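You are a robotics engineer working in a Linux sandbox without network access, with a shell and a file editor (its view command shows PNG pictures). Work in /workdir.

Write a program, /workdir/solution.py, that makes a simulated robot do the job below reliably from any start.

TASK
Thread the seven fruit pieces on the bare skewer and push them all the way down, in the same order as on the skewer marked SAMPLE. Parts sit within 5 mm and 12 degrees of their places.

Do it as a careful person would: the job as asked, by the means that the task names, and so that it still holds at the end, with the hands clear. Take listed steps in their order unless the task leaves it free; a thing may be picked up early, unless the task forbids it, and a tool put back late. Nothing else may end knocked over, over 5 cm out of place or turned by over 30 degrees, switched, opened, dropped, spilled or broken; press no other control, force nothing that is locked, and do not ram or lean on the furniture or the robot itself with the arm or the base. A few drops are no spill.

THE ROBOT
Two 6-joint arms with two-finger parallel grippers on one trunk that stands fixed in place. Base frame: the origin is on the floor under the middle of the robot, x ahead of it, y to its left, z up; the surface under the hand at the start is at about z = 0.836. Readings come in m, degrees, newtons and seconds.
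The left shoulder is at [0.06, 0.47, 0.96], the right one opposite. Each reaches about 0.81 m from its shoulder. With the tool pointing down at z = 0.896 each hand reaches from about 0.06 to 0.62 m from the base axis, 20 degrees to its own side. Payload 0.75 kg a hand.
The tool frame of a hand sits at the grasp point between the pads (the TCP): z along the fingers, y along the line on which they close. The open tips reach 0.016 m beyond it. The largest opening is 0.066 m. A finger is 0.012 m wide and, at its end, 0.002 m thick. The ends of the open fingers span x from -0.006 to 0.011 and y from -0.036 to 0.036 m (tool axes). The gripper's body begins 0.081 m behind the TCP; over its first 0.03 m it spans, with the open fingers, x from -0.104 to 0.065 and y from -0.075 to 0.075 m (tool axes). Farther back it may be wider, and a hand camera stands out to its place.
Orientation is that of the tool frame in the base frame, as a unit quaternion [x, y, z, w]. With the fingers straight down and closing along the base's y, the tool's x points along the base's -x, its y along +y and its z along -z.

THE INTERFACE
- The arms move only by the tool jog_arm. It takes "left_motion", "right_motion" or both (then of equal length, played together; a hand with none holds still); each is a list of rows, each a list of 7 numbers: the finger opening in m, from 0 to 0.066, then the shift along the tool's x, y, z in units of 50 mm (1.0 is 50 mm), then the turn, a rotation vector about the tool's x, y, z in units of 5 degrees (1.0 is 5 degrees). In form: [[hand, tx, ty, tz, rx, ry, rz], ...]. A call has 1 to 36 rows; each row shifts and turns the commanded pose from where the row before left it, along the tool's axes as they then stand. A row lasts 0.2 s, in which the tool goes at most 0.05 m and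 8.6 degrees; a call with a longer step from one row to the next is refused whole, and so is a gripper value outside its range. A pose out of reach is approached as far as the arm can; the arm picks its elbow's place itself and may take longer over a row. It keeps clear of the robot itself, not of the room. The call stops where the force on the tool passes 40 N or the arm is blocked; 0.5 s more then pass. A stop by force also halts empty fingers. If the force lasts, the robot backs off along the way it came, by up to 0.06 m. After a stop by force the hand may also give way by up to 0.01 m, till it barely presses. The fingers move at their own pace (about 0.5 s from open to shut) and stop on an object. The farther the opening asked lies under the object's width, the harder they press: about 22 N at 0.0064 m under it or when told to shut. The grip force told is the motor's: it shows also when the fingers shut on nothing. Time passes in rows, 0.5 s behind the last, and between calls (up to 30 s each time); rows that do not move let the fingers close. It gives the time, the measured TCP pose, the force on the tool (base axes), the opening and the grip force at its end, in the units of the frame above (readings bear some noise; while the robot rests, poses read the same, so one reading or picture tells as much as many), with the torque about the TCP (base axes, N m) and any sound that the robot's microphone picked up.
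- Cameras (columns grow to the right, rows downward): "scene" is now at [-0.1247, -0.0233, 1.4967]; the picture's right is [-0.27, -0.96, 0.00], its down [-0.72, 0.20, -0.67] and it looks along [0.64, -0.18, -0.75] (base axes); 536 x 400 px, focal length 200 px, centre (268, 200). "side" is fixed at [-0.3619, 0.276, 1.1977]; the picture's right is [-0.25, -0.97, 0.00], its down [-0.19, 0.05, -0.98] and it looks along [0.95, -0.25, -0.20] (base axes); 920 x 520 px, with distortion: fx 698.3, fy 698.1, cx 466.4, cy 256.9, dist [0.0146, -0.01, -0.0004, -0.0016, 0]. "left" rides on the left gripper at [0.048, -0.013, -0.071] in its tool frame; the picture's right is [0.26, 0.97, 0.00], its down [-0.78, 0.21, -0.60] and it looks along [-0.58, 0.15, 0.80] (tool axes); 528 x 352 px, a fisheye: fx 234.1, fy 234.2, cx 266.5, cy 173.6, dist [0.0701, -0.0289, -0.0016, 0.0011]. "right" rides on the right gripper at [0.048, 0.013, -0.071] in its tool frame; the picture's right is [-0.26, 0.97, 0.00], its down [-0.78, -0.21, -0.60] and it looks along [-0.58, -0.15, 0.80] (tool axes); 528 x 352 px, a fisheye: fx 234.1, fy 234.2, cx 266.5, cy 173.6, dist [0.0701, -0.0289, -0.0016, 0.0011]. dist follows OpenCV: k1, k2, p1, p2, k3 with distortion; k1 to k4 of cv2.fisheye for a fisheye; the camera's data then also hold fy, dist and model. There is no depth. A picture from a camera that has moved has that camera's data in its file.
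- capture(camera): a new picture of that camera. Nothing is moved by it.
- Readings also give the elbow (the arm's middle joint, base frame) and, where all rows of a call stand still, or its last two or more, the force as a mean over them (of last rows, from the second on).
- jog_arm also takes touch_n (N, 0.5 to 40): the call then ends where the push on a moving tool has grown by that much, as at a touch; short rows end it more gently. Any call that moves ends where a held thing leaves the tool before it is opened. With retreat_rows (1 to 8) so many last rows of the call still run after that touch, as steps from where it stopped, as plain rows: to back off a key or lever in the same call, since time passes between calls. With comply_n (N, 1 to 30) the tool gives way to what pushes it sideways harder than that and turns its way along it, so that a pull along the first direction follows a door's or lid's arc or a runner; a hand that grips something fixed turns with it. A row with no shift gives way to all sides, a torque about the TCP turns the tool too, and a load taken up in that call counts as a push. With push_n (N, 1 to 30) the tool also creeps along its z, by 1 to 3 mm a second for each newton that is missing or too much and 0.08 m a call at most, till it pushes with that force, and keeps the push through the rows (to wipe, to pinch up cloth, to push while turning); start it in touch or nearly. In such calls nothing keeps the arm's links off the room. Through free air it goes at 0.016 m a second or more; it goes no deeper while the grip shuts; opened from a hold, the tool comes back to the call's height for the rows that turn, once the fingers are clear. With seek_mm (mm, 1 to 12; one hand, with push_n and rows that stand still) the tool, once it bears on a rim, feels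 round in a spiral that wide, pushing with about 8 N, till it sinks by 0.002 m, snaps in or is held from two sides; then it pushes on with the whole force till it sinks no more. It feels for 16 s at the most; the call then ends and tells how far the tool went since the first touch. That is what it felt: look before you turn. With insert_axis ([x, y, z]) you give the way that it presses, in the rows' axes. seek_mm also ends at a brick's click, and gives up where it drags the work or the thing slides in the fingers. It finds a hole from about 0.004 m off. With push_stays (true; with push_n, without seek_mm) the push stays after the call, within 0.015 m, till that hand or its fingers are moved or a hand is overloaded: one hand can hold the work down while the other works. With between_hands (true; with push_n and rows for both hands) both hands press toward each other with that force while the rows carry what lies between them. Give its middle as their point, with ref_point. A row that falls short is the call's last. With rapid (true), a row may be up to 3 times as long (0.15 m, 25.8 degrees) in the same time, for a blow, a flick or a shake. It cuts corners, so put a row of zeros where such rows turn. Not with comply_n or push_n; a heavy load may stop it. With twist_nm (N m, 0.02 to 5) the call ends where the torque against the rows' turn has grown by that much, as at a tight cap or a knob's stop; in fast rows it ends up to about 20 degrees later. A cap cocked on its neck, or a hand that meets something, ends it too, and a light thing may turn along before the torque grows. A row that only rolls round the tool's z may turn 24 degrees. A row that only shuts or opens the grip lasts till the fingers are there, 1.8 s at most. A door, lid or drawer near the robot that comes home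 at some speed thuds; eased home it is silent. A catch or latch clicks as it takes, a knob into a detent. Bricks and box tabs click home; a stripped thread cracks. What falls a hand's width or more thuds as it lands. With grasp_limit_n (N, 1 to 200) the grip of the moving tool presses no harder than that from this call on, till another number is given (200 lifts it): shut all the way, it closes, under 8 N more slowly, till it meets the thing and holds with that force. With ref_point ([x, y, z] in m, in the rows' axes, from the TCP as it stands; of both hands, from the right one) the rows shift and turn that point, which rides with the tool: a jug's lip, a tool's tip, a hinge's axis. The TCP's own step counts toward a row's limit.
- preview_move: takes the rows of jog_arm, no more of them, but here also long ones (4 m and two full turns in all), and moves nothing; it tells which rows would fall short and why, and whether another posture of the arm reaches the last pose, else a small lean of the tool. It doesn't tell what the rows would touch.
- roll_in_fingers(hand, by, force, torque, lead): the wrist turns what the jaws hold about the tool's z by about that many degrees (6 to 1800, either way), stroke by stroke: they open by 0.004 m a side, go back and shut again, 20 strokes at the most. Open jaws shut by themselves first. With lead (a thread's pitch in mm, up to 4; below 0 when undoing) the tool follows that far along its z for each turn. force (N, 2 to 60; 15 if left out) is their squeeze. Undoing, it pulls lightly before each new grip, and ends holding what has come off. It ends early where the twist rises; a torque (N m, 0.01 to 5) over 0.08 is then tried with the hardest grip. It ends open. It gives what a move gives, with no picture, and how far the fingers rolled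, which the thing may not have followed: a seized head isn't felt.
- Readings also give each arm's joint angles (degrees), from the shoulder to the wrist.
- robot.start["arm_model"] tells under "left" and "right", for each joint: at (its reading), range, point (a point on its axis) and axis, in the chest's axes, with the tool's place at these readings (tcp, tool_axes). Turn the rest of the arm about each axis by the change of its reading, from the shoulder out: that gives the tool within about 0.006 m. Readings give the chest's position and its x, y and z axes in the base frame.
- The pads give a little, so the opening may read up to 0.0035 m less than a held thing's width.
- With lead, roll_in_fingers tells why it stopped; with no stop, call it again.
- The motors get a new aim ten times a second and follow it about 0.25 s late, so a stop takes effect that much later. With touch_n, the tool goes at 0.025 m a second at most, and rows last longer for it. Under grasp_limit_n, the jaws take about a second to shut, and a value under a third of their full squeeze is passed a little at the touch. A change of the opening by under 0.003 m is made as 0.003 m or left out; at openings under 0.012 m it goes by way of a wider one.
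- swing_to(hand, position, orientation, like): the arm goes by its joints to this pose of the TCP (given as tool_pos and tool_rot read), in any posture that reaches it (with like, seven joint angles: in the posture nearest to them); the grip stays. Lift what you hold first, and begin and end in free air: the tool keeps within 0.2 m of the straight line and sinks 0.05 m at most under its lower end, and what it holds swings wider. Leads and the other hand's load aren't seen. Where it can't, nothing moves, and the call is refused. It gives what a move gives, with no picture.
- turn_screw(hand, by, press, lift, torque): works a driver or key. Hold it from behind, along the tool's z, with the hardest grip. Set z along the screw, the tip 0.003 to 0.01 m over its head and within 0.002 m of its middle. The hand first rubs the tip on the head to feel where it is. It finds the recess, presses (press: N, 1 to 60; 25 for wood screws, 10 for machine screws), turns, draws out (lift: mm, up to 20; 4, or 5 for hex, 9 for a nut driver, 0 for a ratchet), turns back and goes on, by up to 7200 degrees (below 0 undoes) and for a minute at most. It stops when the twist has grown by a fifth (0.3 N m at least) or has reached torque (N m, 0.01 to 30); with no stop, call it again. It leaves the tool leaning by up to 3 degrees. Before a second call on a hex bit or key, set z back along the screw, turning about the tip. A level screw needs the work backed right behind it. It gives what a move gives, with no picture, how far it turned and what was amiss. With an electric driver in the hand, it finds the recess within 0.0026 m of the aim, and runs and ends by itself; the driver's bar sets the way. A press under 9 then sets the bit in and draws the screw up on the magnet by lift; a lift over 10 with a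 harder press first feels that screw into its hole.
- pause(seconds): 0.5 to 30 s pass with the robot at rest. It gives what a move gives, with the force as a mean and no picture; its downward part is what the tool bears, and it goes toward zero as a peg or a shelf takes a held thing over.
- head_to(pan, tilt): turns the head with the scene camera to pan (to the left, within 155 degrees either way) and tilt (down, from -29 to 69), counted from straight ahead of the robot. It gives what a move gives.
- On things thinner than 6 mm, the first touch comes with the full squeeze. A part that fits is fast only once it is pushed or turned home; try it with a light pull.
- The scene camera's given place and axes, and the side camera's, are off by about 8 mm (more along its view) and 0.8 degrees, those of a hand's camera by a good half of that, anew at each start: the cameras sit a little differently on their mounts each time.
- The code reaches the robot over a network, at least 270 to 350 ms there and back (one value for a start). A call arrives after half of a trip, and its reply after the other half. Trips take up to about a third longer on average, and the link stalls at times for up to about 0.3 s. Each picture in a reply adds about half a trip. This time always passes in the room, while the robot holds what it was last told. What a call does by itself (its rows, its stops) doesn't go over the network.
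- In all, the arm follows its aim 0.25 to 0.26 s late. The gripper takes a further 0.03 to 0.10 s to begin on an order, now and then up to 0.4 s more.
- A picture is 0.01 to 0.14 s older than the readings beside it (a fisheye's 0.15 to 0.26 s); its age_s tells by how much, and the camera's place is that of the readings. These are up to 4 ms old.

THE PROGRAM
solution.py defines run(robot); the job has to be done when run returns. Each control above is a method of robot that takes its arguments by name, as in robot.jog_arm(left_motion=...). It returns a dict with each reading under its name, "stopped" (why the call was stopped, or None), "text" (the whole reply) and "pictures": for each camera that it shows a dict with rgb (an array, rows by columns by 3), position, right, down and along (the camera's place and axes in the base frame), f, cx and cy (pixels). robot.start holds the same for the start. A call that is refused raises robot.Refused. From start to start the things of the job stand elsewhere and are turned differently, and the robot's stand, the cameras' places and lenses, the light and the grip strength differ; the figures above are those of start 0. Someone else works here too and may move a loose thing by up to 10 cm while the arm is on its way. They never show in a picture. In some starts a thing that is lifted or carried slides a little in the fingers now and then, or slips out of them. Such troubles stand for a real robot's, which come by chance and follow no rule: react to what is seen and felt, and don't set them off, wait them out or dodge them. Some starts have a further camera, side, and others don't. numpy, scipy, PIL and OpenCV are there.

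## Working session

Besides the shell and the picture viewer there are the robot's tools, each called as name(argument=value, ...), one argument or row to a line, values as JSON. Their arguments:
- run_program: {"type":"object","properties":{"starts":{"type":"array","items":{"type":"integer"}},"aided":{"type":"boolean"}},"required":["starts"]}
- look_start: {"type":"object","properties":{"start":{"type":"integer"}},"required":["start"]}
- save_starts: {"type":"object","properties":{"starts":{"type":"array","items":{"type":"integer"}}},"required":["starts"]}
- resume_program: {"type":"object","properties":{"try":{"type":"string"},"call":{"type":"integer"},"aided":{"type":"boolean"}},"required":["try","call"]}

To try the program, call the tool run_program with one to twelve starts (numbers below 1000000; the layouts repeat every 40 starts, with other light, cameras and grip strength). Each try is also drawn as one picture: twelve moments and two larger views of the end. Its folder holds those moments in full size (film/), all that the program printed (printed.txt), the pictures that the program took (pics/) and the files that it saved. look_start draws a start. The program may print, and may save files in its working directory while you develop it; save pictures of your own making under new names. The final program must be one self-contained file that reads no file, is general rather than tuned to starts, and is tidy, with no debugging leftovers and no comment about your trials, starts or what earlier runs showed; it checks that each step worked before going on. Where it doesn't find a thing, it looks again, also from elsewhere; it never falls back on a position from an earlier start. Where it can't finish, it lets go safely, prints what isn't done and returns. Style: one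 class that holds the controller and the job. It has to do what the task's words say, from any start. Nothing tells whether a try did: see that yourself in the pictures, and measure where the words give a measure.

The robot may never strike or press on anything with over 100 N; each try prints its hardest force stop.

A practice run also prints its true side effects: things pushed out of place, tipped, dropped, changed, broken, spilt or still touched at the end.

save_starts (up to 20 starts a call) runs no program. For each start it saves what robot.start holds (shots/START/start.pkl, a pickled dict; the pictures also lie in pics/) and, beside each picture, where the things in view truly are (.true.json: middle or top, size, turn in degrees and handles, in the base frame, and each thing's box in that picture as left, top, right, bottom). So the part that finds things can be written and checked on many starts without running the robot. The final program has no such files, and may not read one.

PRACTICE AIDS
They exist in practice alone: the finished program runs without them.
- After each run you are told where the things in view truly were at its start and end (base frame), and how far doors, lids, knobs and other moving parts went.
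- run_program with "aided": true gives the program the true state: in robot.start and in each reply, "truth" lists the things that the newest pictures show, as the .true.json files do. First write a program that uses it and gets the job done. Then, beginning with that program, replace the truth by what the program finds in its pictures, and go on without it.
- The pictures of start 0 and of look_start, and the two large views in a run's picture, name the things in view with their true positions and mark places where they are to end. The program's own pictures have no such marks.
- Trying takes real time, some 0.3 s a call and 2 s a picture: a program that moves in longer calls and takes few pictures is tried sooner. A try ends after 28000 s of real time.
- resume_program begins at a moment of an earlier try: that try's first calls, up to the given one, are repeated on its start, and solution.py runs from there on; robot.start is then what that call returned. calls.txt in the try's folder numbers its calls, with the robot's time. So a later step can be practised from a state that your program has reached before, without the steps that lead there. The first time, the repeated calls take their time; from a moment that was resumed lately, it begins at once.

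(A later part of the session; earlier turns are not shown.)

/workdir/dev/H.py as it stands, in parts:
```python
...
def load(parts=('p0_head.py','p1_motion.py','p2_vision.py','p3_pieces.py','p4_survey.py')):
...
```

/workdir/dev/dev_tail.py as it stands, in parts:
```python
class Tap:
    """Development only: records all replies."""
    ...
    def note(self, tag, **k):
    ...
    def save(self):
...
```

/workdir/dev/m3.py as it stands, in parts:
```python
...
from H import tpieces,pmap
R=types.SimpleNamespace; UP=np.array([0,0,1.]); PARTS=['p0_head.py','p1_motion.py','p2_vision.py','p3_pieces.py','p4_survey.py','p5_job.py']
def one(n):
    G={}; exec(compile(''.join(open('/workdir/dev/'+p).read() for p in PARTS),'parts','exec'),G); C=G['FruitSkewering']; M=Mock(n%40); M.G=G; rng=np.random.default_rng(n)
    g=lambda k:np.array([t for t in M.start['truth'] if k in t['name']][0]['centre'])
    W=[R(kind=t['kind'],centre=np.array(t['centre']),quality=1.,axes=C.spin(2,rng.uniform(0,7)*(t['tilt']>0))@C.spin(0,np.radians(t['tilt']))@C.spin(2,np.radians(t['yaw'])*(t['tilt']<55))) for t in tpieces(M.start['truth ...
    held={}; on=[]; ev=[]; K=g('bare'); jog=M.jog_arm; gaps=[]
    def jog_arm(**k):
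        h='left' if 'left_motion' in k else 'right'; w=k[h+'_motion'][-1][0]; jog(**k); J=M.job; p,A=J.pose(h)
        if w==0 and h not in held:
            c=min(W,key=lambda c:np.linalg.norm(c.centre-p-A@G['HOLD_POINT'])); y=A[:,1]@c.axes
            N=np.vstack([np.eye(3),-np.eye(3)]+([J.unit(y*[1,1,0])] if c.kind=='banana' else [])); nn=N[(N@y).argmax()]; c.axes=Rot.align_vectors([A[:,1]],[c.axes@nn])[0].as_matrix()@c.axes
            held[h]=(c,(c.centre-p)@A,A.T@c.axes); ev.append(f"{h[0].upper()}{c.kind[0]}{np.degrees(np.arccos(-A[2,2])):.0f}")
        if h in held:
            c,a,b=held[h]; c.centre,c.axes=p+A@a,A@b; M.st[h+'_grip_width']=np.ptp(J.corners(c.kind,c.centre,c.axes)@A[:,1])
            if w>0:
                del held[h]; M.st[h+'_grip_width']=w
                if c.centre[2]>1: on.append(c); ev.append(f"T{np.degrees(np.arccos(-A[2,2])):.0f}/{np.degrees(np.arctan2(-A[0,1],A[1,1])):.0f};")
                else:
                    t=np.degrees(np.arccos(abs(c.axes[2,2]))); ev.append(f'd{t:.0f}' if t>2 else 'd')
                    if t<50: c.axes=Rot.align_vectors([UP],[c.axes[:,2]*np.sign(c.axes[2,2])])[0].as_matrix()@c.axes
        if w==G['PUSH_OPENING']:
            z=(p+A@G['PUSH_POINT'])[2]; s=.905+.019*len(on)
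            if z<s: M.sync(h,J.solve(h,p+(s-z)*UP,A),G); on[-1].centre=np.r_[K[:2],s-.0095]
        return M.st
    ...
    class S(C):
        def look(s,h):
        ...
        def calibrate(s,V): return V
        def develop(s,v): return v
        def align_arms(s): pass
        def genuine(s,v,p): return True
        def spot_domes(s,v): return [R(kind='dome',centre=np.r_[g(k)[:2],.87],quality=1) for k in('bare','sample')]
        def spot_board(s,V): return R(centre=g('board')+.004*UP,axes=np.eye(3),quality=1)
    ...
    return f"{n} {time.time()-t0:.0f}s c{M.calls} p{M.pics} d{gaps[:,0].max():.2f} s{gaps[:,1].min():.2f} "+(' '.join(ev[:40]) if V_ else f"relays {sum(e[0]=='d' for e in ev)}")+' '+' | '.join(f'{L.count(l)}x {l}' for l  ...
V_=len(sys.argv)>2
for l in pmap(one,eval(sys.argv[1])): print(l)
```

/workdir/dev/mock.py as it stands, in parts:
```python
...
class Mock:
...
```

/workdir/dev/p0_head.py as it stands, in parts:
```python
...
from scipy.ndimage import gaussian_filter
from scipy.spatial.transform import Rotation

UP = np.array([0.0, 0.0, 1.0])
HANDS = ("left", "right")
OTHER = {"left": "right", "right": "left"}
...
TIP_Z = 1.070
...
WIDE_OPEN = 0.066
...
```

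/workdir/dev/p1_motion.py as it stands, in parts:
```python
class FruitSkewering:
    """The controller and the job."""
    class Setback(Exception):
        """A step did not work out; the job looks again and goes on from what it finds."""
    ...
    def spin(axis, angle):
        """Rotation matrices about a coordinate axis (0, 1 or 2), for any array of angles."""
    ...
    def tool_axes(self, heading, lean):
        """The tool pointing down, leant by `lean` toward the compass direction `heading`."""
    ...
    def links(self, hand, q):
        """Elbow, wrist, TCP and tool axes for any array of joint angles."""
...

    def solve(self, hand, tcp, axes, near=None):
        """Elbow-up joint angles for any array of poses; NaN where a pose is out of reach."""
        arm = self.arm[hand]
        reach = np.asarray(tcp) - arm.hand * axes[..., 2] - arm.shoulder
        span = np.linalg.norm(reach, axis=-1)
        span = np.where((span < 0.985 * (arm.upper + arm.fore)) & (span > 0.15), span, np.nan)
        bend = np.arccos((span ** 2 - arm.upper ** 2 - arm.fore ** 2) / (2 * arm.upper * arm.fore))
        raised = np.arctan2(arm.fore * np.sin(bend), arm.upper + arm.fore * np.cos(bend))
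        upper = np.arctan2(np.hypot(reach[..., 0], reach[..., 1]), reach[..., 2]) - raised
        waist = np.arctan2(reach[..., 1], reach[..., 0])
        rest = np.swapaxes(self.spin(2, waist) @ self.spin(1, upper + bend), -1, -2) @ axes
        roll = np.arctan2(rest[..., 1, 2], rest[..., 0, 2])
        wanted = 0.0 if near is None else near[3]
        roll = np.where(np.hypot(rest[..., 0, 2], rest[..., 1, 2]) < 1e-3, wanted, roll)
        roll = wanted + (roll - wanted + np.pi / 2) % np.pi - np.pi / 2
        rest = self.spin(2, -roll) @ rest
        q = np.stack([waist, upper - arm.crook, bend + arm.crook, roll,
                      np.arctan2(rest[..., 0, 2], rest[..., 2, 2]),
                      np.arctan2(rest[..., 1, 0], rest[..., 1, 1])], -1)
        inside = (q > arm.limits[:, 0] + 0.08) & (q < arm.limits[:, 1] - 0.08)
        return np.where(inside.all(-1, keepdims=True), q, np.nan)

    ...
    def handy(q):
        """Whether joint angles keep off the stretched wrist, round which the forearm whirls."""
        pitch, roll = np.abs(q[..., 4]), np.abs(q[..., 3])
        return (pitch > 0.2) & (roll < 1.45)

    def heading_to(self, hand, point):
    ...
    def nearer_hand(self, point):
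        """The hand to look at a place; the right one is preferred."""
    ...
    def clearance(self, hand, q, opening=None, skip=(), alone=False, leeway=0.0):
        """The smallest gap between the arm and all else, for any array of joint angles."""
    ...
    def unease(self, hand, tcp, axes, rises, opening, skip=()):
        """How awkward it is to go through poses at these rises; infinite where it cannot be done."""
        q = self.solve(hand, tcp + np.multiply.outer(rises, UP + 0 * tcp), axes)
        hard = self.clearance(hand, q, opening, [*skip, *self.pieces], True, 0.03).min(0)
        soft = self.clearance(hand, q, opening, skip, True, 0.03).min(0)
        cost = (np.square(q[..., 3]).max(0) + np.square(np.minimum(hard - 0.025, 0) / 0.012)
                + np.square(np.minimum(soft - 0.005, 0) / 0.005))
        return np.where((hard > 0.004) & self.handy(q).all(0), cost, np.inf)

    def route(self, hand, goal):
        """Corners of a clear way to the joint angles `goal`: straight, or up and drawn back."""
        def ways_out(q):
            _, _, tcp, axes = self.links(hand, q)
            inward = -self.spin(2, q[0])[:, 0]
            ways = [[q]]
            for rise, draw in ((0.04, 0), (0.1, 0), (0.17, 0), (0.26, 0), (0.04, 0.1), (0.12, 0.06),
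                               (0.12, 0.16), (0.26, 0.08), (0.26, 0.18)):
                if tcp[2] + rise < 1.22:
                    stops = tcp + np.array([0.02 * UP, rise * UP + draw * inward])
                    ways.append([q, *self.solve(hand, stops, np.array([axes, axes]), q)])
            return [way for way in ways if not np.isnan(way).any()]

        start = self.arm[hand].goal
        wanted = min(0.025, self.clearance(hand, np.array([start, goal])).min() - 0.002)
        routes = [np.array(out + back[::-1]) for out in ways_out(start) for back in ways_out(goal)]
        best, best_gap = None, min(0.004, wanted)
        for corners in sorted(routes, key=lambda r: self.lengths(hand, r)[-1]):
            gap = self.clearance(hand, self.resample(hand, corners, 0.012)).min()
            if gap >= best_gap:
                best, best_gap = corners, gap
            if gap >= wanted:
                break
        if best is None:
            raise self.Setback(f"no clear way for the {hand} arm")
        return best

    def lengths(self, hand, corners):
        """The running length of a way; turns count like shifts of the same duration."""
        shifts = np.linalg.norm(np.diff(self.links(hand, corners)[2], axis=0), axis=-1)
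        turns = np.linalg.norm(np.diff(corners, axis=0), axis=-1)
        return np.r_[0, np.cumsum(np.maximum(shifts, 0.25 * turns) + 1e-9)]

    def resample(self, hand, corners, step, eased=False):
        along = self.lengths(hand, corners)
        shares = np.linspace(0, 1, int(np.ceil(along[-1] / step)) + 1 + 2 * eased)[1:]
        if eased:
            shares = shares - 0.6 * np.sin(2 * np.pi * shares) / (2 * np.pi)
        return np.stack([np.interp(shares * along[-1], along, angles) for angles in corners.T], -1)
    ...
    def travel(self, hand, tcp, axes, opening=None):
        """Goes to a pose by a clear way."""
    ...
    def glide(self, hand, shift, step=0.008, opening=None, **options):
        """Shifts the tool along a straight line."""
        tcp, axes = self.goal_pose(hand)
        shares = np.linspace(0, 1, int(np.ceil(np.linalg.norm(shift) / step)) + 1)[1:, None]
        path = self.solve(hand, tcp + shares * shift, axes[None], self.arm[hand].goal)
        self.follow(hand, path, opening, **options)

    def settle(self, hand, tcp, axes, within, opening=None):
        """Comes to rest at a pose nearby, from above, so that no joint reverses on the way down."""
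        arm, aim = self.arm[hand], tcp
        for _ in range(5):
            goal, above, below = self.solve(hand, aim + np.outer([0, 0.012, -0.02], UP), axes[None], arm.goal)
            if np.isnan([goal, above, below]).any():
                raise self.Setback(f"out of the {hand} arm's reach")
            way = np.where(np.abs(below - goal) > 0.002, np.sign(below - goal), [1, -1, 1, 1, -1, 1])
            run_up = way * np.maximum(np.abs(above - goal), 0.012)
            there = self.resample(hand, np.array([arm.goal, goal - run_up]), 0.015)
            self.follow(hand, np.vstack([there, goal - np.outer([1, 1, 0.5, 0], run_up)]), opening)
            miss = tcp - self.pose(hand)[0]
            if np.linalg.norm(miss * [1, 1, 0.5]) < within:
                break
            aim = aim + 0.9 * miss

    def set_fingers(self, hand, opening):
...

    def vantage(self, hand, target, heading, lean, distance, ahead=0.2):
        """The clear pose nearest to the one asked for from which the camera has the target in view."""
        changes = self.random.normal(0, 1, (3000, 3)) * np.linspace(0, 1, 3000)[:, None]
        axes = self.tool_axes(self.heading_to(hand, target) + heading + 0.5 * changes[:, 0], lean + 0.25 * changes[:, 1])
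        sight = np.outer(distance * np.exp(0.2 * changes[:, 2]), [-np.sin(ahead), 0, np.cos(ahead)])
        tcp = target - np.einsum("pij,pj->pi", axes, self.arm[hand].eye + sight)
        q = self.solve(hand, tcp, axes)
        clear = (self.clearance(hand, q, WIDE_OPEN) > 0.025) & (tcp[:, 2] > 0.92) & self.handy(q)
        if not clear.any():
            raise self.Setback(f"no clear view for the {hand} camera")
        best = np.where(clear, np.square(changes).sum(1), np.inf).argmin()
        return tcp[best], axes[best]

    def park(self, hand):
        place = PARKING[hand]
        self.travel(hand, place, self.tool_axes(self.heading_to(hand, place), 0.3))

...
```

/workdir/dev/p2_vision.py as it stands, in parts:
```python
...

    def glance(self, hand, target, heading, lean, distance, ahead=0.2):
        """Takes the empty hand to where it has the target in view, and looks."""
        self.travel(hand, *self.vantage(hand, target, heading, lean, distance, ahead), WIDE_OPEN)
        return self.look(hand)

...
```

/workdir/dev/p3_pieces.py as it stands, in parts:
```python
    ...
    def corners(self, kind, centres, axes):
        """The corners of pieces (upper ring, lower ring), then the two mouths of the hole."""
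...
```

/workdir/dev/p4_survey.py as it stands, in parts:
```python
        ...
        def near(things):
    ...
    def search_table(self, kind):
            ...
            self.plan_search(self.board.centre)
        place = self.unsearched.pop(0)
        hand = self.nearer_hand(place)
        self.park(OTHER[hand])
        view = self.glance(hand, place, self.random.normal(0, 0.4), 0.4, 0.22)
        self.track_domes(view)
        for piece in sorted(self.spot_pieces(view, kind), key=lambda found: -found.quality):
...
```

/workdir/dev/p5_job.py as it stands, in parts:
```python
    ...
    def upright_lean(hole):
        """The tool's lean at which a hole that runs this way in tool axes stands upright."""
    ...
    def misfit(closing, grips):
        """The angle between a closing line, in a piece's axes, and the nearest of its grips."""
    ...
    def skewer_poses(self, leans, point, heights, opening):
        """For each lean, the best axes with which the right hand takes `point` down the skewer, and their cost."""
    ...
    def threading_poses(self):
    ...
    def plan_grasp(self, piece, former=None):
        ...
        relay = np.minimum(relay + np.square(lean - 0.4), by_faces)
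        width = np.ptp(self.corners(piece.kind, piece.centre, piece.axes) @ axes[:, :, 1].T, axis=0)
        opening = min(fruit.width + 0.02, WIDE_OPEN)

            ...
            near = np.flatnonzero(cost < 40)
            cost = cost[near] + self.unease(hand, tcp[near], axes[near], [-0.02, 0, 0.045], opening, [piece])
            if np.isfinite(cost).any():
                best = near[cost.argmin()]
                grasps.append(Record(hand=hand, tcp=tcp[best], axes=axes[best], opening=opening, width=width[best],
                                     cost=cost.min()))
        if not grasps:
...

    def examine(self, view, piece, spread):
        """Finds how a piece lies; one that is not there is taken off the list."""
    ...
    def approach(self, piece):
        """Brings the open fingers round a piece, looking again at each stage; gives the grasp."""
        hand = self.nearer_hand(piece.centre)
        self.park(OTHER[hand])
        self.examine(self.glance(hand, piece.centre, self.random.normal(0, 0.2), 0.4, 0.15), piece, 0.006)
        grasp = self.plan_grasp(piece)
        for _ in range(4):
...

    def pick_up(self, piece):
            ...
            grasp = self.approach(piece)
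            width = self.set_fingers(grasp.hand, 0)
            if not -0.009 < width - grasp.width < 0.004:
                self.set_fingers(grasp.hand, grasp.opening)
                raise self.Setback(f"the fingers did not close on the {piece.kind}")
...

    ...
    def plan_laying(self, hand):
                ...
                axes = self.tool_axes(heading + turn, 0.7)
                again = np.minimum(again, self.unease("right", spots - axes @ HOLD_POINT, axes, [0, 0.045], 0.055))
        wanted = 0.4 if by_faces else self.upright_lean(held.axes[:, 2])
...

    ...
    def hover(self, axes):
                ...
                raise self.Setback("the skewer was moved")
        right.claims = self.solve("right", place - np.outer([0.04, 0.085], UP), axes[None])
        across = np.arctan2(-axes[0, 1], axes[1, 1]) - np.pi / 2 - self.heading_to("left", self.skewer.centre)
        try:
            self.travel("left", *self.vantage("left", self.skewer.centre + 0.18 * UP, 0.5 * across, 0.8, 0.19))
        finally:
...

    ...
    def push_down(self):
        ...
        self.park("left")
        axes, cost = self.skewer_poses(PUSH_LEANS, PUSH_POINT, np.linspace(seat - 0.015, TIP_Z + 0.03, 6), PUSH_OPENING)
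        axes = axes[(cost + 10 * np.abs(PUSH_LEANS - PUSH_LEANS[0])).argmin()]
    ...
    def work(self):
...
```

```bash
cd /workdir/dev; cat > ed.py <<'E'
def sub(f,a,b,n=1):
    f='/workdir/dev/'+f; s=open(f).read(); assert s.count(a)==n,(f,a,s.count(a)); open(f,'w').write(s.replace(a,b))
def between(f,a,b,new):
    f='/workdir/dev/'+f; s=open(f).read(); assert s.count(a)==1,(a,s.count(a)); i=s.index(a); j=s.index(b,i+1) if b else len(s); open(f,'w').write(s[:i]+new+s[j:])
E
python3 - <<'E'
from ed import *
sub('p1_motion.py','''            goal, above, below = self.solve(hand, aim + np.outer([0, 0.012, -0.02], UP), axes[None], arm.goal)
            if np.isnan([goal, above, below]).any():
                raise self.Setback(f"out of the {hand} arm's reach")
            way = np.where(np.abs(below - goal) > 0.002, np.sign(below - goal), [1, -1, 1, 1, -1, 1])
''','''            goal, above = self.solve(hand, aim + np.outer([0, 0.012], UP), axes[None], arm.goal)
            if np.isnan([goal, above]).any():
                raise self.Setback(f"out of the {hand} arm's reach")
            way = np.where(np.abs(goal - above) > 0.0012, np.sign(goal - above), [1, -1, 1, 1, -1, 1])
''')
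sub('p5_job.py','[-0.02, 0, 0.045]','[0, 0.05]',2)
sub('p5_job.py','[0, 0.045], 0.055','[0, 0.05], 0.055')
E
cat > m4.py <<'E'
from mock import *
from m3 import PARTS
E
sed -i 's/^V_=len(sys.argv)>2$/V_=len(sys.argv)>2/; s/^for l in pmap(one,eval(sys.argv\[1\])): print(l)$/if __name__=="__main__":\n    for l in pmap(one,eval(sys.argv[1])): print(l)/' m3.py
cat > m4.py <<'E'
from m3 import *
np.set_printoptions(precision=1,suppress=True,linewidth=200)
G={}; exec(''.join(open(p).read() for p in PARTS),G)
for n in (0,5,18,19,38,7):
    M=Mock(n); J=G['FruitSkewering'](M); g=lambda k:np.array([t for t in M.start['truth'] if k in t['name']][0]['centre'])
    J.skewer=R(centre=g('bare'),filled_to=.905); J.sample=R(centre=g('sample'),filled_to=1.038); J.margin=0; J.far_x=g('board')[0]+.16
    t=time.time(); A,c=J.threading_poses(); print(n,np.round(g('bare')[:2]*1000),round(time.time()-t,2),c[::2],np.degrees(np.arctan2(-A[:,0,1],A[:,1,1]))[::3].round())
    A,c=J.skewer_poses(G['PUSH_LEANS'],G['PUSH_POINT'],np.linspace(.909,1.1,6),.015); print('   push',c,np.degrees(np.arctan2(-A[:,0,1],A[:,1,1])).round())
E
python3 m4.py
```

```text
0 [ 480. -226.] 0.04 [1.2 0.8 0.5 0.2 0.1 0.  0.  0.1 0.3 0.5 0.9 2.7] [30. 30. 30. 30. 30. 30. 30. 21.]
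   push [inf inf inf inf] [-45. -45. -45. -45.]
5 [ 440. -130.] 0.03 [1.2 0.8 0.5 0.2 0.1 0.  0.  0.1 0.3 0.5 0.8 2.5] [42. 42. 42. 42. 42. 42. 42. 36.]
   push [inf inf inf inf] [-33. -33. -33. -33.]
18 [540. -30.] 0.03 [99.  99.  99.  99.  99.  99.  99.   0.1  0.3  0.5  0.8  1.2] [-33. -33. -33. -33. -33.  42.  42.  42.]
   push [inf inf inf inf] [-33. -33. -33. -33.]
19 [ 440. -130.] 0.03 [1.2 0.8 0.5 0.2 0.1 0.  0.  0.1 0.3 0.5 0.9 2.6] [42. 42. 42. 42. 42. 42. 42. 36.]
   push [inf inf inf inf] [-33. -33. -33. -33.]
38 [ 456. -168.] 0.03 [1.2 0.8 0.5 0.2 0.1 0.  0.  0.1 0.3 0.5 0.9 2.6] [37. 37. 37. 37. 37. 37. 37. 31.]
   push [inf inf inf inf] [-38. -38. -38. -38.]
7 [440. -30.] 0.03 [99.  99.  99.   0.2  0.1  0.   0.   0.1  0.3  0.5  0.8  1.7] [-26. -26.  49.  49.  49.  49.  49.  49.]
   push [inf inf inf inf] [-26. -26. -26. -26.]
```

```bash
cd /workdir/dev; cat > m4.py <<'E'
from m3 import *
np.set_printoptions(precision=0,suppress=True,linewidth=200)
G={}; exec(''.join(open(p).read() for p in PARTS),G)
for n in (0,5,18,19,3,7):
    M=Mock(n); J=G['FruitSkewering'](M); g=lambda k:np.array([t for t in M.start['truth'] if k in t['name']][0]['centre'])
    J.skewer=R(centre=g('bare'),filled_to=.905); J.sample=R(centre=g('sample'),filled_to=1.038); J.margin=0; J.far_x=g('board')[0]+.16
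    print(n,np.round(g('bare')[:2]*1000),round(np.linalg.norm((g('bare')-J.arm['right'].shoulder)[:2]),2))
    for lean,turn in((62,0),(55,0),(62,-20)):
        A=J.tool_axes(J.heading_to('right',g('bare'))+np.radians(turn),np.radians(lean)); q=J.solve('right',g('bare')*[1,1,0]+np.outer([1.1,1.03,.97,.94,.91],UP)-A@G['PUSH_POINT'],A)
        print('  ',lean,turn,'pitch',np.degrees(q[:,4]),'roll',np.degrees(q[:,3]),'gap',1000*J.clearance('right',q,.015,[J.skewer],True,.03))
E
python3 m4.py; python3 - <<'E'
import pickle,numpy as np
L=pickle.load(open('/workdir/runs/011_start0/log.pkl','rb'))
for e in [e for e in L if e['tag']=='jog'][4:]: print(e['r']['right_tool_pos'],e['r']['right_joint angles'])
E
```

```text
0 [ 480. -226.] 0.49
   62 0 pitch [ 17.   3.  -9. -16. -22.] roll [0. 0. 0. 0. 0.] gap [101.  69.  51.  28.  -1.]
   55 0 pitch [28. 15.  3. -3. -9.] roll [0. 0. 0. 0. 0.] gap [107.  69.  49.  28.  -1.]
   62 -20 pitch [ 34.  28. -28. -29. -32.] roll [-56. -76.  81.  71.  61.] gap [124.  99.  58.  28.  -1.]
5 [ 440. -130.] 0.51
   62 0 pitch [ 17.   4.  -8. -14. -20.] roll [ 0.  0. -0.  0.  0.] gap [100.  67.  49.  28.  -1.]
   55 0 pitch [29. 15.  4. -2. -8.] roll [ 0.  0.  0. -0.  0.] gap [111.  75.  55.  28.  -1.]
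   62 -20 pitch [ 34.  28. -27. -28. -30.] roll [-54. -75.  83.  73.  63.] gap [122.  93.  58.  28.  -1.]
18 [540. -30.] 0.65
   62 0 pitch [26. 14.  4. -0. -5.] roll [ 0.  0.  0. -0. -0.] gap [99. 66. 47. 28. -1.]
   55 0 pitch [39. 26. 16. 12.  7.] roll [0. 0. 0. 0. 0.] gap [109.  72.  52.  28.  -1.]
   62 -20 pitch [39. 30. 26. 25. 24.] roll [-41. -54. -71. -80. -89.] gap [124.  95.  58.  28.  -1.]
19 [ 440. -130.] 0.51
   62 0 pitch [ 17.   4.  -8. -14. -20.] roll [0. 0. 0. 0. 0.] gap [63. 17. -3. -3. -3.]
   55 0 pitch [29. 15.  4. -2. -8.] roll [ 0.  0. -0.  0.  0.] gap [70. 29.  6.  4. -1.]
   62 -20 pitch [ 34.  28. -27. -28. -30.] roll [-54. -75.  83.  73.  63.] gap [78. 36. 17. 17. -1.]
3 [ 439. -129.] 0.51
   62 0 pitch [ 17.   4.  -8. -14. -20.] roll [0. 0. 0. 0. 0.] gap [97. 63. 45. 28. -1.]
   55 0 pitch [29. 15.  4. -2. -8.] roll [-0. -0. -0.  0.  0.] gap [109.  72.  52.  28.  -1.]
   62 -20 pitch [ 34.  28. -27. -28. -30.] roll [-54. -75.  83.  73.  63.] gap [112.  82.  58.  28.  -1.]
7 [440. -30.] 0.58
   62 0 pitch [ 20.   7.  -3.  -8. -13.] roll [0. 0. 0. 0. 0.] gap [89. 53. 34. 28. -1.]
   55 0 pitch [32. 19.  9.  4. -1.] roll [ 0.  0.  0. -0.  0.] gap [101.  61.  40.  28.  -1.]
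   62 -20 pitch [ 35.  28.  25. -25. -26.] roll [-49. -66. -87.  83.  74.] gap [110.  80.  58.  28.  -1.]
[0.4761, -0.2326, 1.0606] [26.7, -6.6, 0.0, 118.1, 46.0, 9.9, -49.5]
[0.4758, -0.2331, 1.0588] [26.8, -6.6, 0.0, 119.1, 55.0, 8.3, -58.4]
[0.4765, -0.2333, 1.0555] [26.8, -6.3, 0.0, 120.0, 68.1, 7.3, -71.6]
[0.4766, -0.2339, 1.0482] [26.7, -5.7, 0.0, 121.2, 85.4, 6.9, -89.2]
[0.4776, -0.2336, 1.0375] [26.7, -4.6, 0.0, 122.1, 101.3, 7.0, -105.0]
[0.4773, -0.2337, 1.0296] [26.6, -3.9, 0.0, 123.2, 115.5, 7.7, -119.4]
[0.477, -0.2337, 1.0188] [26.6, -2.8, 0.0, 124.3, 127.5, 9.0, -131.5]
[0.4778, -0.2332, 1.0094] [26.6, -1.6, 0.0, 125.1, 136.9, 10.4, -141.1]
[0.4777, -0.233, 0.999] [26.6, -0.4, 0.0, 126.1, 143.1, 12.1, -147.3]
[0.4776, -0.233, 0.9895] [26.6, 0.8, 0.0, 126.9, 148.4, 13.8, -152.8]
[0.4781, -0.233, 0.9795] [26.6, 2.2, 0.0, 127.6, 153.0, 15.8, -157.4]
[0.478, -0.2325, 0.9685] [26.6, 3.7, 0.0, 128.3, 155.7, 17.7, -160.3]
[0.4781, -0.2324, 0.9585] [26.6, 5.2, 0.0, 128.9, 158.3, 19.7, -163.1]
[0.4778, -0.2325, 0.9492] [26.7, 6.6, 0.0, 129.5, 160.1, 21.5, -165.0]
[0.4781, -0.2325, 0.9384] [26.7, 8.3, 0.0, 130.0, 162.1, 23.5, -167.0]
[0.481, -0.2315, 0.9363] [26.6, 9.4, 0.0, 130.1, 163.7, 25.9, -168.6]
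[0.4711, -0.2358, 0.9349] [26.8, 6.8, 0.0, 130.3, 158.9, 19.4, -163.8]
```

```bash
cd /workdir/dev; python3 - <<'E'
from ed import *
sub('p1_motion.py','def solve(self, hand, tcp, axes, near=None):','def solve(self, hand, tcp, axes):')
sub('p1_motion.py','''        wanted = 0.0 if near is None else near[3]
        roll = np.where(np.hypot(rest[..., 0, 2], rest[..., 1, 2]) < 1e-3, wanted, roll)
        roll = wanted + (roll - wanted + np.pi / 2) % np.pi - np.pi / 2
''','')
sub('p1_motion.py','''        pitch, roll = np.abs(q[..., 4]), np.abs(q[..., 3])
        return (pitch > 0.2) & (roll < 1.45)''','''        return (q[..., 4] > 0.22) & (np.abs(q[..., 3]) < 2.3) & (np.abs(q[..., 5]) < 2.9)''')
sub('p1_motion.py','np.array([axes, axes]), q)','np.array([axes, axes]))')
sub('p1_motion.py','axes[None], self.arm[hand].goal)','axes[None])')
sub('p1_motion.py','axes[None], arm.goal)','axes[None])')
sub('p1_motion.py','cost = (np.square(q[..., 3]).max(0) +','cost = (0.6 * np.square(q[..., 3]).max(0) +')
sub('p1_motion.py','return [way for way in ways if not np.isnan(way).any()]','return [way for way in ways if len(way) == 1 or self.handy(np.array(way[1:])).all()]')
sub('p5_job.py','np.linspace(seat - 0.015, TIP_Z + 0.03, 6)','np.linspace(seat, TIP_Z + 0.03, 8)')
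E
grep -n "near" p1_motion.py | head; timeout 550 python3 m3.py "[0,5,18,19]" v
```

```text
107:    def nearer_hand(self, point):
211:        near = q[..., None, :] + 1e-4 * np.vstack([np.zeros(6), np.eye(6)])
212:        energy = np.stack(self.links(hand, near)[:3], -1)[..., 2, :] @ LINK_WEIGHTS
288:        """Comes to rest at a pose nearby, from above, so that no joint reverses on the way down."""
309:        """The clear pose nearest to the one asked for from which the camera has the target in view."""
0 79s c820 p337 d0.00 s1.00 Rp35 d Rp35 d Rp40 d Rp35 d Rp35 d Rp40 d Rp40 d Rp40 d Rp40 d Rp40 d Rp40 d Rp40 d Rp35 d Rp40 d Rp40 d Rp35 d Rp40 d Rp35 d Rp35 d Rp40 d 1x 0 of 7 pieces are on the skewer.
5 78s c820 p337 d0.00 s1.00 Rp35 d Rp40 d Rp35 d Rp35 d Rp35 d Rp35 d Rp40 d Rp35 d Rp40 d Rp40 d Rp40 d Rp35 d Rp35 d Rp35 d Rp40 d Rp40 d Rp40 d Rp35 d Rp35 d Rp40 d 1x 0 of 7 pieces are on the skewer.
18 77s c979 p337 d0.00 s1.00 Rp45 d Rp45 d Rp45 d Rp45 d Rp45 d Rp45 d Rp45 d Rp45 d Rp45 d Rp45 d Rp45 d Rp45 d Rp45 d Rp45 d Rp45 d Rp45 d Rp45 d Rp45 d Rp45 d Rp45 d 1x 0 of 7 pieces are on the skewer.
19 76s c820 p337 d0.00 s1.00 Rp35 d Rp35 d Rp35 d Rp35 d Rp35 d Rp35 d Rp40 d Rp35 d Rp35 d Rp40 d Rp40 d Rp40 d Rp35 d Rp35 d Rp40 d Rp40 d Rp40 d Rp35 d Rp35 d Rp40 d 1x 0 of 7 pieces are on the skewer./workdir/dev/m3.py:23: RuntimeWarning: invalid value encountered in arccos
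  t=np.degrees(np.arccos(abs(c.axes[2,2]))); ev.append(f'd{t:.0f}' if t>2 else 'd')
```

```bash
cd /workdir/dev; sed -i 's/arccos(abs(c.axes\[2,2\]))/arccos(min(abs(c.axes[2,2]),1))/' m3.py; cat > m5.py <<'E'
import m3,re
src=open('m3.py').read().replace("        def align_arms(s): pass","""        def align_arms(s): pass
        def lay_down(s,h):
            H=s.arm[h].holds; print(H, s.upright_lean(H.axes[:,2]), s.misfit(H.axes[1],2), s.threading_poses()[1].round(1),file=sys.stderr); raise SystemExit""").replace('if __name__=="__main__"','if 0')
exec(src); one(0)
E
timeout 100 python3 m5.py
```

```text
namespace(kind='pineapple', centre=array([ 0.029, -0.   ,  0.049]), axes=array([[-0.   , -0.819, -0.574],
       [-1.   , -0.   ,  0.   ],
       [-0.   ,  0.574, -0.819]]), tries=0, threadable=True) 0.6108652381980155 0.0 [1.2 1.  0.8 0.6 0.5 0.3 0.2 0.2 0.1 0.  0.  0.  0.  0.  0.1 0.2 0.3 0.4 0.5 0.7 1.1 1.6 2.1]
```

```bash
cd /workdir/dev; sed -i 's/J=M.job; p,A=J.pose(h)$/J=M.job; p,A=J.goal_pose(h)/' m3.py; sed -i "s/C=G\['FruitSkewering'\];/C=G['FruitSkewering']; G['MOST_STEPS']=50;/" m3.py; timeout 550 python3 m3.py "[0,5,18,19]" v
```

```text
0 8s c197 p105 d0.23 s0.98 Rp35 T36/30; Rw35 T36/30; Rb40 T40/30; Rp50 T50/30; Rh50 T50/30; Rw45 T44/30; Lp20 d Rp35 T36/30; 
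5 9s c209 p109 d0.22 s0.99 Rp35 T36/42; Lw15 d Rw35 T34/42; Rb35 T36/42; Rp5 T60/51; Rh40 T40/42; Lw20 d Rw40 T40/42; Rp50 T50/42; 
18 11s c243 p121 d0.21 s1.00 Rp45 T44/42; Lw20 d Rw45 T46/42; Lb25 d Rb45 T44/42; Lp25 d Rp45 T44/42; Rh45 T44/42; Lw30 d Rw45 T44/42; Lp20 d Rp45 T44/42; 
19 10s c220 p113 d0.21 s0.99 Rp35 T36/42; Lw40 d Rw40 T40/42; Rb40 T40/42; Lp0 d Rp35 T36/42; Rh30 T44/42; Lw20 d Rw40 T40/42; Rp50 T50/42; 
```

```bash
cd /workdir/dev; timeout 550 python3 m3.py "range(80)" | awk '{printf "%s:%s,%s ", $1,$8,substr($4,2); if (NF>8) print "\n   " $0}'; echo; timeout 200 python3 m3.py "[25,32,38]" v
```

```text
0:1,105 1:4,117 2:2,89 
   2 9s c191 p89 d0.22 s1.00 relays 2 2x Trying again: no clear view for the right camera. | 27x Trying again: no clear way for the right arm. | 1x Traceback (most recent call last): | 1x   File "/workdir/dev/m3.py", line 47, in one | 1x     try: J.work() | 1x          ~~~~~~^^ | 1x   File "parts", line 1388, in work | 1x   File "parts", line 415, in park | 1x   File "parts", line 368, in travel | 1x   File "parts", line 283, in route | 1x FruitSkewering.Setback: no clear way for the right arm
3:3,113 4:5,121 5:2,109 6:1,105 7:3,94 
   7 10s c212 p94 d0.22 s0.99 relays 3 27x Trying again: no clear way for the right arm. | 1x Traceback (most recent call last): | 1x   File "/workdir/dev/m3.py", line 47, in one | 1x     try: J.work() | 1x          ~~~~~~^^ | 1x   File "parts", line 1388, in work | 1x   File "parts", line 415, in park | 1x   File "parts", line 368, in travel | 1x   File "parts", line 283, in route | 1x FruitSkewering.Setback: no clear way for the right arm
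8:1,105 9:3,113 
   9 10s c218 p113 d0.22 s0.99 relays 3 1x Trying again: no clear view for the right camera.
10:1,105 11:2,109 12:0,101 13:3,113 
   13 10s c220 p113 d0.22 s0.98 relays 3 2x Trying again: no clear view for the right camera.
14:2,109 15:5,120 
   15 11s c235 p120 d0.21 s0.99 relays 5 1x Trying again: the fingers did not close on the watermelon.
16:2,108 
   16 10s c205 p108 d0.23 s0.98 relays 2 1x Trying again: the fingers did not close on the honeydew.
17:2,109 18:5,121 19:3,113 20:0,101 21:1,105 22:2,110 
   22 9s c208 p110 d0.21 s0.98 relays 2 1x Trying again: no clear way for the right arm.
23:2,101 
   23 9s c212 p101 d0.21 s0.99 relays 2 26x Trying again: no clear way for the right arm. | 1x Traceback (most recent call last): | 1x   File "/workdir/dev/m3.py", line 47, in one | 1x     try: J.work() | 1x          ~~~~~~^^ | 1x   File "parts", line 1388, in work | 1x   File "parts", line 415, in park | 1x   File "parts", line 368, in travel | 1x   File "parts", line 283, in route | 1x FruitSkewering.Setback: no clear way for the right arm
24:2,109 25:4,119 
   25 11s c235 p119 d0.22 s1.00 relays 4 2x Trying again: no clear way for the right arm.
26:4,116 
   26 10s c226 p116 d0.22 s0.99 relays 4 1x Trying again: the fingers did not close on the honeydew.
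27:3,113 28:4,117 29:4,117 
   29 12s c228 p117 d0.22 s1.00 relays 4 12x Trying again: no clear view for the right camera.
30:2,109 31:0,101 32:4,93 
   32 11s c182 p93 d0.22 s1.00 relays 4 1x Trying again: no clear view for the right camera. | 25x Trying again: no clear way for the right arm. | 1x 5 of 7 pieces are on the skewer.
33:3,113 34:1,105 35:3,113 36:2,109 37:0,101 38:2,109 39:5,120 
   39 10s c236 p120 d0.21 s0.97 relays 5 1x Trying again: the fingers did not close on the watermelon.
40:1,105 41:4,117 42:4,117 
   42 10s c230 p117 d0.22 s0.99 relays 4 2x Trying again: no clear view for the right camera.
43:3,113 44:5,121 45:2,109 46:1,105 47:4,98 
   47 11s c219 p98 d0.21 s0.99 relays 4 25x Trying again: no clear way for the right arm. | 1x Traceback (most recent call last): | 1x   File "/workdir/dev/m3.py", line 47, in one | 1x     try: J.work() | 1x          ~~~~~~^^ | 1x   File "parts", line 1388, in work | 1x   File "parts", line 415, in park | 1x   File "parts", line 368, in travel | 1x   File "parts", line 283, in route | 1x FruitSkewering.Setback: no clear way for the right arm
48:0,101 49:3,113 
   49 10s c217 p113 d0.22 s0.99 relays 3 1x Trying again: no clear view for the right camera.
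50:1,105 51:2,109 52:1,105 53:3,113 
   53 10s c219 p113 d0.22 s0.99 relays 3 2x Trying again: no clear view for the right camera.
54:2,109 55:3,113 
   55 10s c219 p113 d0.22 s0.98 relays 3 2x Trying again: no clear way for the right arm.
56:2,108 
   56 9s c205 p108 d0.23 s0.98 relays 2 1x Trying again: the fingers did not close on the honeydew.
57:2,109 58:5,121 59:2,109 60:0,101 61:2,109 62:1,105 63:2,101 
   63 9s c213 p101 d0.21 s0.99 relays 2 26x Trying again: no clear way for the right arm. | 1x Traceback (most recent call last): | 1x   File "/workdir/dev/m3.py", line 47, in one | 1x     try: J.work() | 1x          ~~~~~~^^ | 1x   File "parts", line 1388, in work | 1x   File "parts", line 415, in park | 1x   File "parts", line 368, in travel | 1x   File "parts", line 283, in route | 1x FruitSkewering.Setback: no clear way for the right arm
64:2,109 65:4,119 
   65 11s c234 p119 d0.22 s1.00 relays 4 2x Trying again: no clear way for the right arm.
66:3,112 
   66 9s c214 p112 d0.22 s0.99 relays 3 1x Trying again: the fingers did not close on the honeydew.
67:4,117 68:4,117 69:3,114 
   69 11s c219 p114 d0.22 s1.00 relays 3 15x Trying again: no clear view for the right camera.
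70:3,112 
   70 10s c211 p112 d0.22 s1.00 relays 3 1x Trying again: the fingers did not close on the watermelon.
71:0,101 72:4,93 
   72 11s c183 p93 d0.21 s1.00 relays 4 1x Trying again: no clear view for the right camera. | 25x Trying again: no clear way for the right arm. | 1x 5 of 7 pieces are on the skewer.
73:3,113 74:1,105 75:3,113 76:2,109 77:0,101 78:2,109 79:4,117 
25 11s c235 p119 d0.22 s1.00 Lp50 d19 Rp40 T40/42; Rw10 T36/42; Rb35 T36/42; Lp20 d Rp40 T40/42; Lh35 d Rh40 T40/42; Rw45 T44/42; Lp35 d Rp40 T40/42; 2x Trying again: no clear way for the right arm.
32 13s c182 p93 d0.22 s1.00 Lp35 d9 Lp35 d Rp40 T40/44; Lw5 d Rw40 T40/44; Rb35 T36/44; Rp40 T40/44; Rh35 T36/44; Lw20 d 1x Trying again: no clear view for the right camera. | 25x Trying again: no clear way for the right arm. | 1x 5 of 7 pieces are on the skewer.
38 10s c207 p109 d0.21 s0.99 Rp40 T40/37; Rw5 d16 Rw35 T36/37; Rb10 T34/37; Rp35 d Rp35 T36/37; Rh45 T46/37; Rw50 T26/37; Rp35 T36/37; 
```

```bash
cd /workdir/dev; python3 - <<'E'
from ed import *
between('p1_motion.py','    def route(self, hand, goal):','    def lengths(','''    def route(self, hand, goal):
        """Corners of a short way to the joint angles `goal` that keeps well clear, except at its ends."""
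        ends = np.array([self.arm[hand].goal, goal])
        tcp, axes = self.links(hand, ends)[2:]
        end_gaps = self.clearance(hand, ends)

        def clear(q):
            away = np.linalg.norm(self.links(hand, q)[2][:, None] - tcp, axis=-1)
            return self.clearance(hand, q) > np.minimum((end_gaps - 0.003 + 0.2 * away).min(1), wanted)

        for wanted, count in ((0.03, 0), (0.03, 40), (0.018, 90), (0.008, 160)):
            changes = self.random.normal(0, 1, (count, 5)) * self.random.uniform(0, 1, (count, 1))
            changes[:, 2] = np.abs(changes[:, 2])
            changes = np.vstack([changes * [0.1, 0.1, 0.22, 0.6, 0.4], np.outer([0.03, 0.07, 0.15, 0.25], np.eye(5)[2])])
            stops = self.solve(hand, tcp[:, None] + changes[:, :3],
                               self.spin(2, changes[:, 3]) @ axes[:, None] @ self.spin(1, changes[:, 4])).reshape(-1, 6)
            stops = stops[self.handy(stops)]
            stops = np.vstack([ends, stops[clear(stops)]])
            places = self.links(hand, stops)[2]
            lengths = np.maximum(cdist(places, places), 0.25 * cdist(stops, stops)) + 0.01
            passed = set()
            for _ in range(60 + 3 * count):
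                total, before = dijkstra(lengths, indices=1, return_predecessors=True)
                if total[0] > 3:
                    break
                way = [0]
                while way[-1] != 1:
                    way.append(before[way[-1]])
                for leg in zip(way, way[1:]):
                    if leg not in passed and not clear(self.resample(hand, stops[list(leg)], 0.012)).all():
                        lengths[leg] = lengths[leg[::-1]] = 9
                        break
                    passed.add(leg)
                else:
                    return stops[way]
        raise self.Setback(f"no clear way for the {hand} arm")

''')
sub('p0_head.py','from scipy.spatial.transform','from scipy.sparse.csgraph import dijkstra\nfrom scipy.spatial.distance import cdist\nfrom scipy.spatial.transform')
between('p1_motion.py','    def nearer_hand(','    # ----','')
between('p1_motion.py','    def vantage(','    def park(','''    def vantage(self, hand, target, heading, lean, distance, ahead=0.2, alone=False):
        """The clear pose nearest to the one asked for from which the camera has the target in view."""
        changes = self.random.normal(0, 1, (4000, 3)) * np.linspace(0, 1.6, 4000)[:, None]
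        axes = self.tool_axes(self.heading_to(hand, target) + heading + 0.5 * changes[:, 0], lean + 0.25 * changes[:, 1])
        sight = np.outer(distance * np.exp(0.2 * changes[:, 2]), [-np.sin(ahead), 0, np.cos(ahead)])
        tcp = target - np.einsum("pij,pj->pi", axes, self.arm[hand].eye + sight)
        q = self.solve(hand, tcp, axes)
        clear = (self.clearance(hand, q, WIDE_OPEN, alone=alone) > 0.025) & (tcp[:, 2] > 0.91) & self.handy(q)
        cost = np.where(clear, np.square(changes).sum(1) + np.square(np.maximum(np.abs(q[:, 3]) - 1, 0)), np.inf)
        return Record(tcp=tcp[cost.argmin()], axes=axes[cost.argmin()], cost=cost.min())

''')
between('p2_vision.py','    def glance(','    def develop(','''    def move_camera(self, hand, *how):
        """Takes the empty hand to where it has a target in view; `how` is as for `vantage`."""
        vantage = self.vantage(hand, *how)
        if np.isinf(vantage.cost):
            raise self.Setback(f"no clear view for the {hand} camera")
        self.travel(hand, vantage.tcp, vantage.axes, WIDE_OPEN)

    def glance(self, hand, *how):
        self.move_camera(hand, *how)
        return self.look(hand)

    def view_table(self, place, distance):
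        """A picture of a place on the table, by the right hand unless the left gets a much better one."""
        how = place, self.random.normal(0, 0.25), 0.4, distance
        hand = min(HANDS, key=lambda name: self.vantage(name, *how, alone=True).cost + 2 * (name == "left"))
        self.park(OTHER[hand])
        return self.glance(hand, *how)

''')
sub('p4_survey.py','''        place = self.unsearched.pop(0)
        hand = self.nearer_hand(place)
        self.park(OTHER[hand])
        view = self.glance(hand, place, self.random.normal(0, 0.4), 0.4, 0.22)
''','''        view = self.view_table(self.unsearched.pop(0), 0.22)
''')
sub('p5_job.py','''        hand = self.nearer_hand(piece.centre)
        self.park(OTHER[hand])
        self.examine(self.glance(hand, piece.centre, self.random.normal(0, 0.2), 0.4, 0.15), piece, 0.006)
''','''        self.examine(self.view_table(piece.centre, 0.15), piece, 0.006)
''')
sub('p5_job.py','''self.travel("left", *self.vantage("left", self.skewer.centre + 0.18 * UP, 0.5 * across, 0.8, 0.19))''','''self.move_camera("left", self.skewer.centre + 0.18 * UP, 0.5 * across, 0.8, 0.19)''')
sub('p5_job.py','''        width = np.ptp(self.corners(piece.kind, piece.centre, piece.axes) @ axes[:, :, 1].T, axis=0)
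''','')
sub('p5_job.py','''opening=opening, width=width[best],
                                     cost=cost.min()))''','''opening=opening, cost=cost.min()))''')
sub('p5_job.py','''            width = self.set_fingers(grasp.hand, 0)
            if not -0.009 < width - grasp.width < 0.004:
''','''            if not 0.014 < self.set_fingers(grasp.hand, 0) < 0.038:
''')
E
cat > m6.sh <<'E'
timeout 570 python3 m3.py "$1" | awk '{t+=$2; r+=$8; if (NF>8) print substr($0,1,230)} END {print NR, "time", t/NR, "relays", r/NR}'
E
sh m6.sh "range(40)"
```

```text
40 time 12.525 relays 2.375
```

```bash
cd /workdir/dev; cat > c3.py <<'E'


RESUME = None
MAX_SETBACKS = 8


def run(robot):
    import traceback, copy, pickle, time
    tap = Tap(robot); count = [0]
    class Logged(FruitSkewering):
        def fit(s, view, kind, *a):
            f = super().fit(view, kind, *a)
            import sys
            who = sys._getframe(1).f_code.co_name
            if who != 'spot_pieces': tap.note('fit', shot=view.n, who=sys._getframe(2).f_code.co_name, hand=view.hand, fit=f, tcp=view.tcp, tool=view.tool, origin=view.origin)
            return f
        def look(s, hand):
            v = super().look(hand); v.n = tap.n; return v
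        def find_shaft(s, view, *a):
            r = super().find_shaft(view, *a); tap.note('shaft', shot=view.n, hand=view.hand, normal=r[0], quality=r[1], args=a, skewer=s.skewer); return r
        def aim_error(s, planes, fits):
            r = FruitSkewering.aim_error(planes, fits); tap.note('aim', shift=r); return r
        def plan_grasp(s, piece, former=None):
            r = super().plan_grasp(piece, former); tap.note('grasp', grasp=r, piece=piece); return r
        def step(s):
            tap.note('step', job={k: v for k, v in vars(s).items() if k not in ('robot', 'sightings', 'state')}, cpu=time.process_time())
            try: super().step()
            except s.Setback as e:
                tap.note('setback', why=str(e)); count[0] += 1
                if count[0] >= MAX_SETBACKS: print(e); raise SystemExit
                raise
            finally: tap.save()
    try:
        if RESUME:
            L = pickle.load(open(f'/workdir/runs/{RESUME[0]}/log.pkl', 'rb'))
            tap.start = dict(robot.start, arm_model=L[0]['r']['arm_model']); tap.log[0]['r']['arm_model'] = L[0]['r']['arm_model']
        J = Logged(tap); tap.job = J
        if RESUME:
            vars(J).update([e for e in L if e.get('tag') == 'step' and e['n'] == RESUME[1]][0]['job']); tap.n = RESUME[1]; J.rise_from_start = lambda: None
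        J.work()
    except SystemExit: pass
    except Exception: traceback.print_exc()
    finally: tap.save()
E
cat > b.sh <<'E'
cd /workdir/dev; python3 build.py p0_head.py p1_motion.py p2_vision.py p3_pieces.py p4_survey.py p5_job.py dev_tail.py ${1:-c3.py}
E
sed -i 's/^MAX_SETBACKS = 8/MAX_SETBACKS = 5/' c3.py; sh b.sh; python3 -m py_compile ../solution.py && echo ok
```

```text
ok
```

run_program(
  starts=[0,20],
  aided=true,
)

```text
start 0: the program ran to its end; ended at 1319 s after 641 calls; force stops 0; side effects: none; picture: runs/019_start0/film.png
truly, at the start (base frame, m): pineapple half with the bare skewer middle [0.48, -0.226, 0.955], turned 108.0 degrees; pineapple wedge middle [0.527, 0.177, 0.85], turned 52.0 degrees; watermelon cube middle [0.446, 0.051, 0.858], turned 103.0 degrees; banana slice middle [0.54, -0.009, 0.858], turned -104.0 degrees; pineapple wedge middle [0.541, 0.04, 0.858], turned 95.0 degrees; honeydew cube middle [0.41, 0.161, 0.85], turned -174.0 degrees; watermelon cube middle [0.498, 0.118, 0.858], turned 68.0 degrees; pineapple wedge middle [0.419, -0.017, 0.858], turned 20.0 degrees; sample fruit skewer middle [0.505, -0.38, 0.955], turned -90.0 degrees; small white fruit board middle [0.48, 0.025, 0.844], turned -90.0 degrees; kitchen scale tare button middle [0.624, -0.415, 0.859], slid to -0.0 (shut 0.0, open 0.002); measuring jug middle [0.695, -0.165, 0.913], turned -110.0 degrees; ice lolly mould middle [0.667, 0.105, 0.888], turned -90.0 degrees; ice lolly mould middle [0.667, 0.165, 0.888], turned -90.0 degrees; lolly stick middle [0.674, -0.052, 0.844], turned -89.0 degrees; kitchen scale middle [0.71, -0.36, 0.849], turned -90.0 degrees
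truly, at the end (base frame, m): pineapple half with the bare skewer middle [0.481, -0.225, 0.955], turned 108.0 degrees; pineapple wedge middle [0.481, -0.226, 1.029], turned -63.0 degrees; watermelon cube middle [0.481, -0.225, 0.934], turned 117.0 degrees; banana slice middle [0.481, -0.225, 0.953], turned -85.0 degrees; pineapple wedge middle [0.48, -0.224, 0.972], turned 115.0 degrees; honeydew cube middle [0.481, -0.225, 0.991], turned 36.0 degrees; watermelon cube middle [0.481, -0.225, 1.01], turned 41.0 degrees; pineapple wedge middle [0.481, -0.226, 0.915], turned -64.0 degrees; sample fruit skewer middle [0.505, -0.38, 0.955], turned -90.0 degrees
truly, parts that move: kitchen scale tare button slides from 0 (shut) to 2 (open) mm: -0 at the start, -0 to -0 on the way, -0 at the end; dial turns from 0 (shut) to 355 (open) degrees: 0 at the start, 0 to 0 on the way, 0 at the end; blender speed dial turns from 0 (shut) to 120 (open) degrees: 0 at the start, 0 to 0 on the way, 0 at the end
Trying again: the fingers did not get round the honeydew.
Trying again: the fingers did not get round the honeydew.
Trying again: the pineapple turned in the fingers.
7 of 7 pieces are on the skewer.

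start 20: the program ran to its end; ended at 446 s after 202 calls; force stops 0; side effects: none; picture: runs/019_start20/film.png
truly, at the start (base frame, m): pineapple half with the bare skewer middle [0.44, -0.18, 0.955], turned -90.0 degrees; pineapple wedge middle [0.425, -0.072, 0.858], turned 5.0 degrees; watermelon cube middle [0.319, 0.091, 0.854], turned -161.0 degrees; banana slice middle [0.385, 0.177, 0.85], turned -13.0 degrees; pineapple wedge middle [0.327, -0.133, 0.849], turned 149.0 degrees; honeydew cube middle [0.417, 0.059, 0.858], turned 21.0 degrees; watermelon cube middle [0.31, -0.001, 0.85], turned -51.0 degrees; pineapple wedge middle [0.516, 0.038, 0.858], turned 90.0 degrees; small white fruit board middle [0.43, 0.025, 0.844], turned -90.0 degrees; sample fruit skewer middle [0.438, -0.428, 0.955], turned -95.0 degrees; measuring jug middle [0.645, -0.165, 0.913], turned -110.0 degrees; kitchen scale tare button middle [0.574, -0.415, 0.859], slid to -0.0 (shut 0.0, open 0.002); ice lolly mould middle [0.617, 0.105, 0.888], turned -90.0 degrees; lolly stick middle [0.624, -0.052, 0.844], turned -89.0 degrees; ice lolly mould middle [0.617, 0.165, 0.888], turned -90.0 degrees; lolly stick middle [0.627, -0.037, 0.844], turned -91.0 degrees
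truly, at the end (base frame, m): pineapple half with the bare skewer middle [0.44, -0.18, 0.955], turned -90.0 degrees; pineapple wedge middle [0.423, -0.07, 0.858], turned 5.0 degrees; watermelon cube middle [0.318, 0.09, 0.854], turned -161.0 degrees; banana slice middle [0.399, 0.17, 0.85], turned -21.0 degrees; pineapple wedge middle [0.439, -0.179, 0.915], turned 149.0 degrees; honeydew cube middle [0.416, 0.061, 0.858], turned 21.0 degrees; watermelon cube middle [0.44, -0.18, 0.934], turned -38.0 degrees; pineapple wedge middle [0.514, 0.039, 0.858], turned 90.0 degrees; small white fruit board middle [0.428, 0.027, 0.844], turned -90.0 degrees; ice lolly mould middle [0.617, 0.165, 0.888], turned -90.0 degrees; ice lolly mould middle [0.617, 0.225, 0.888], turned -90.0 degrees; ice lolly mould middle [0.617, 0.105, 0.888], turned -90.0 degrees; lolly mould stand middle [0.64, 0.165, 0.863], turned -90.0 degrees; ice lolly mould middle [0.663, 0.165, 0.888], turned -90.0 degrees; ice lolly mould middle [0.663, 0.225, 0.888], turned -90.0 degrees; ice lolly mould middle [0.663, 0.105, 0.888], turned -90.0 degrees
truly, parts that move: kitchen scale tare button slides from 0 (shut) to 2 (open) mm: -0 at the start, -0 to -0 on the way, -0 at the end; dial turns from 0 (shut) to 355 (open) degrees: 0 at the start, 0 to 0 on the way, 0 at the end; blender speed dial turns from 0 (shut) to 120 (open) degrees: 0 at the start, 0 to 0 on the way, 0 at the end
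Trying again: no way to grasp the pineapple.
Trying again: no banana where one was seen.
Trying again: no banana where one was seen.
Trying again: no banana where one was seen.
the fingers did not get round the banana
```

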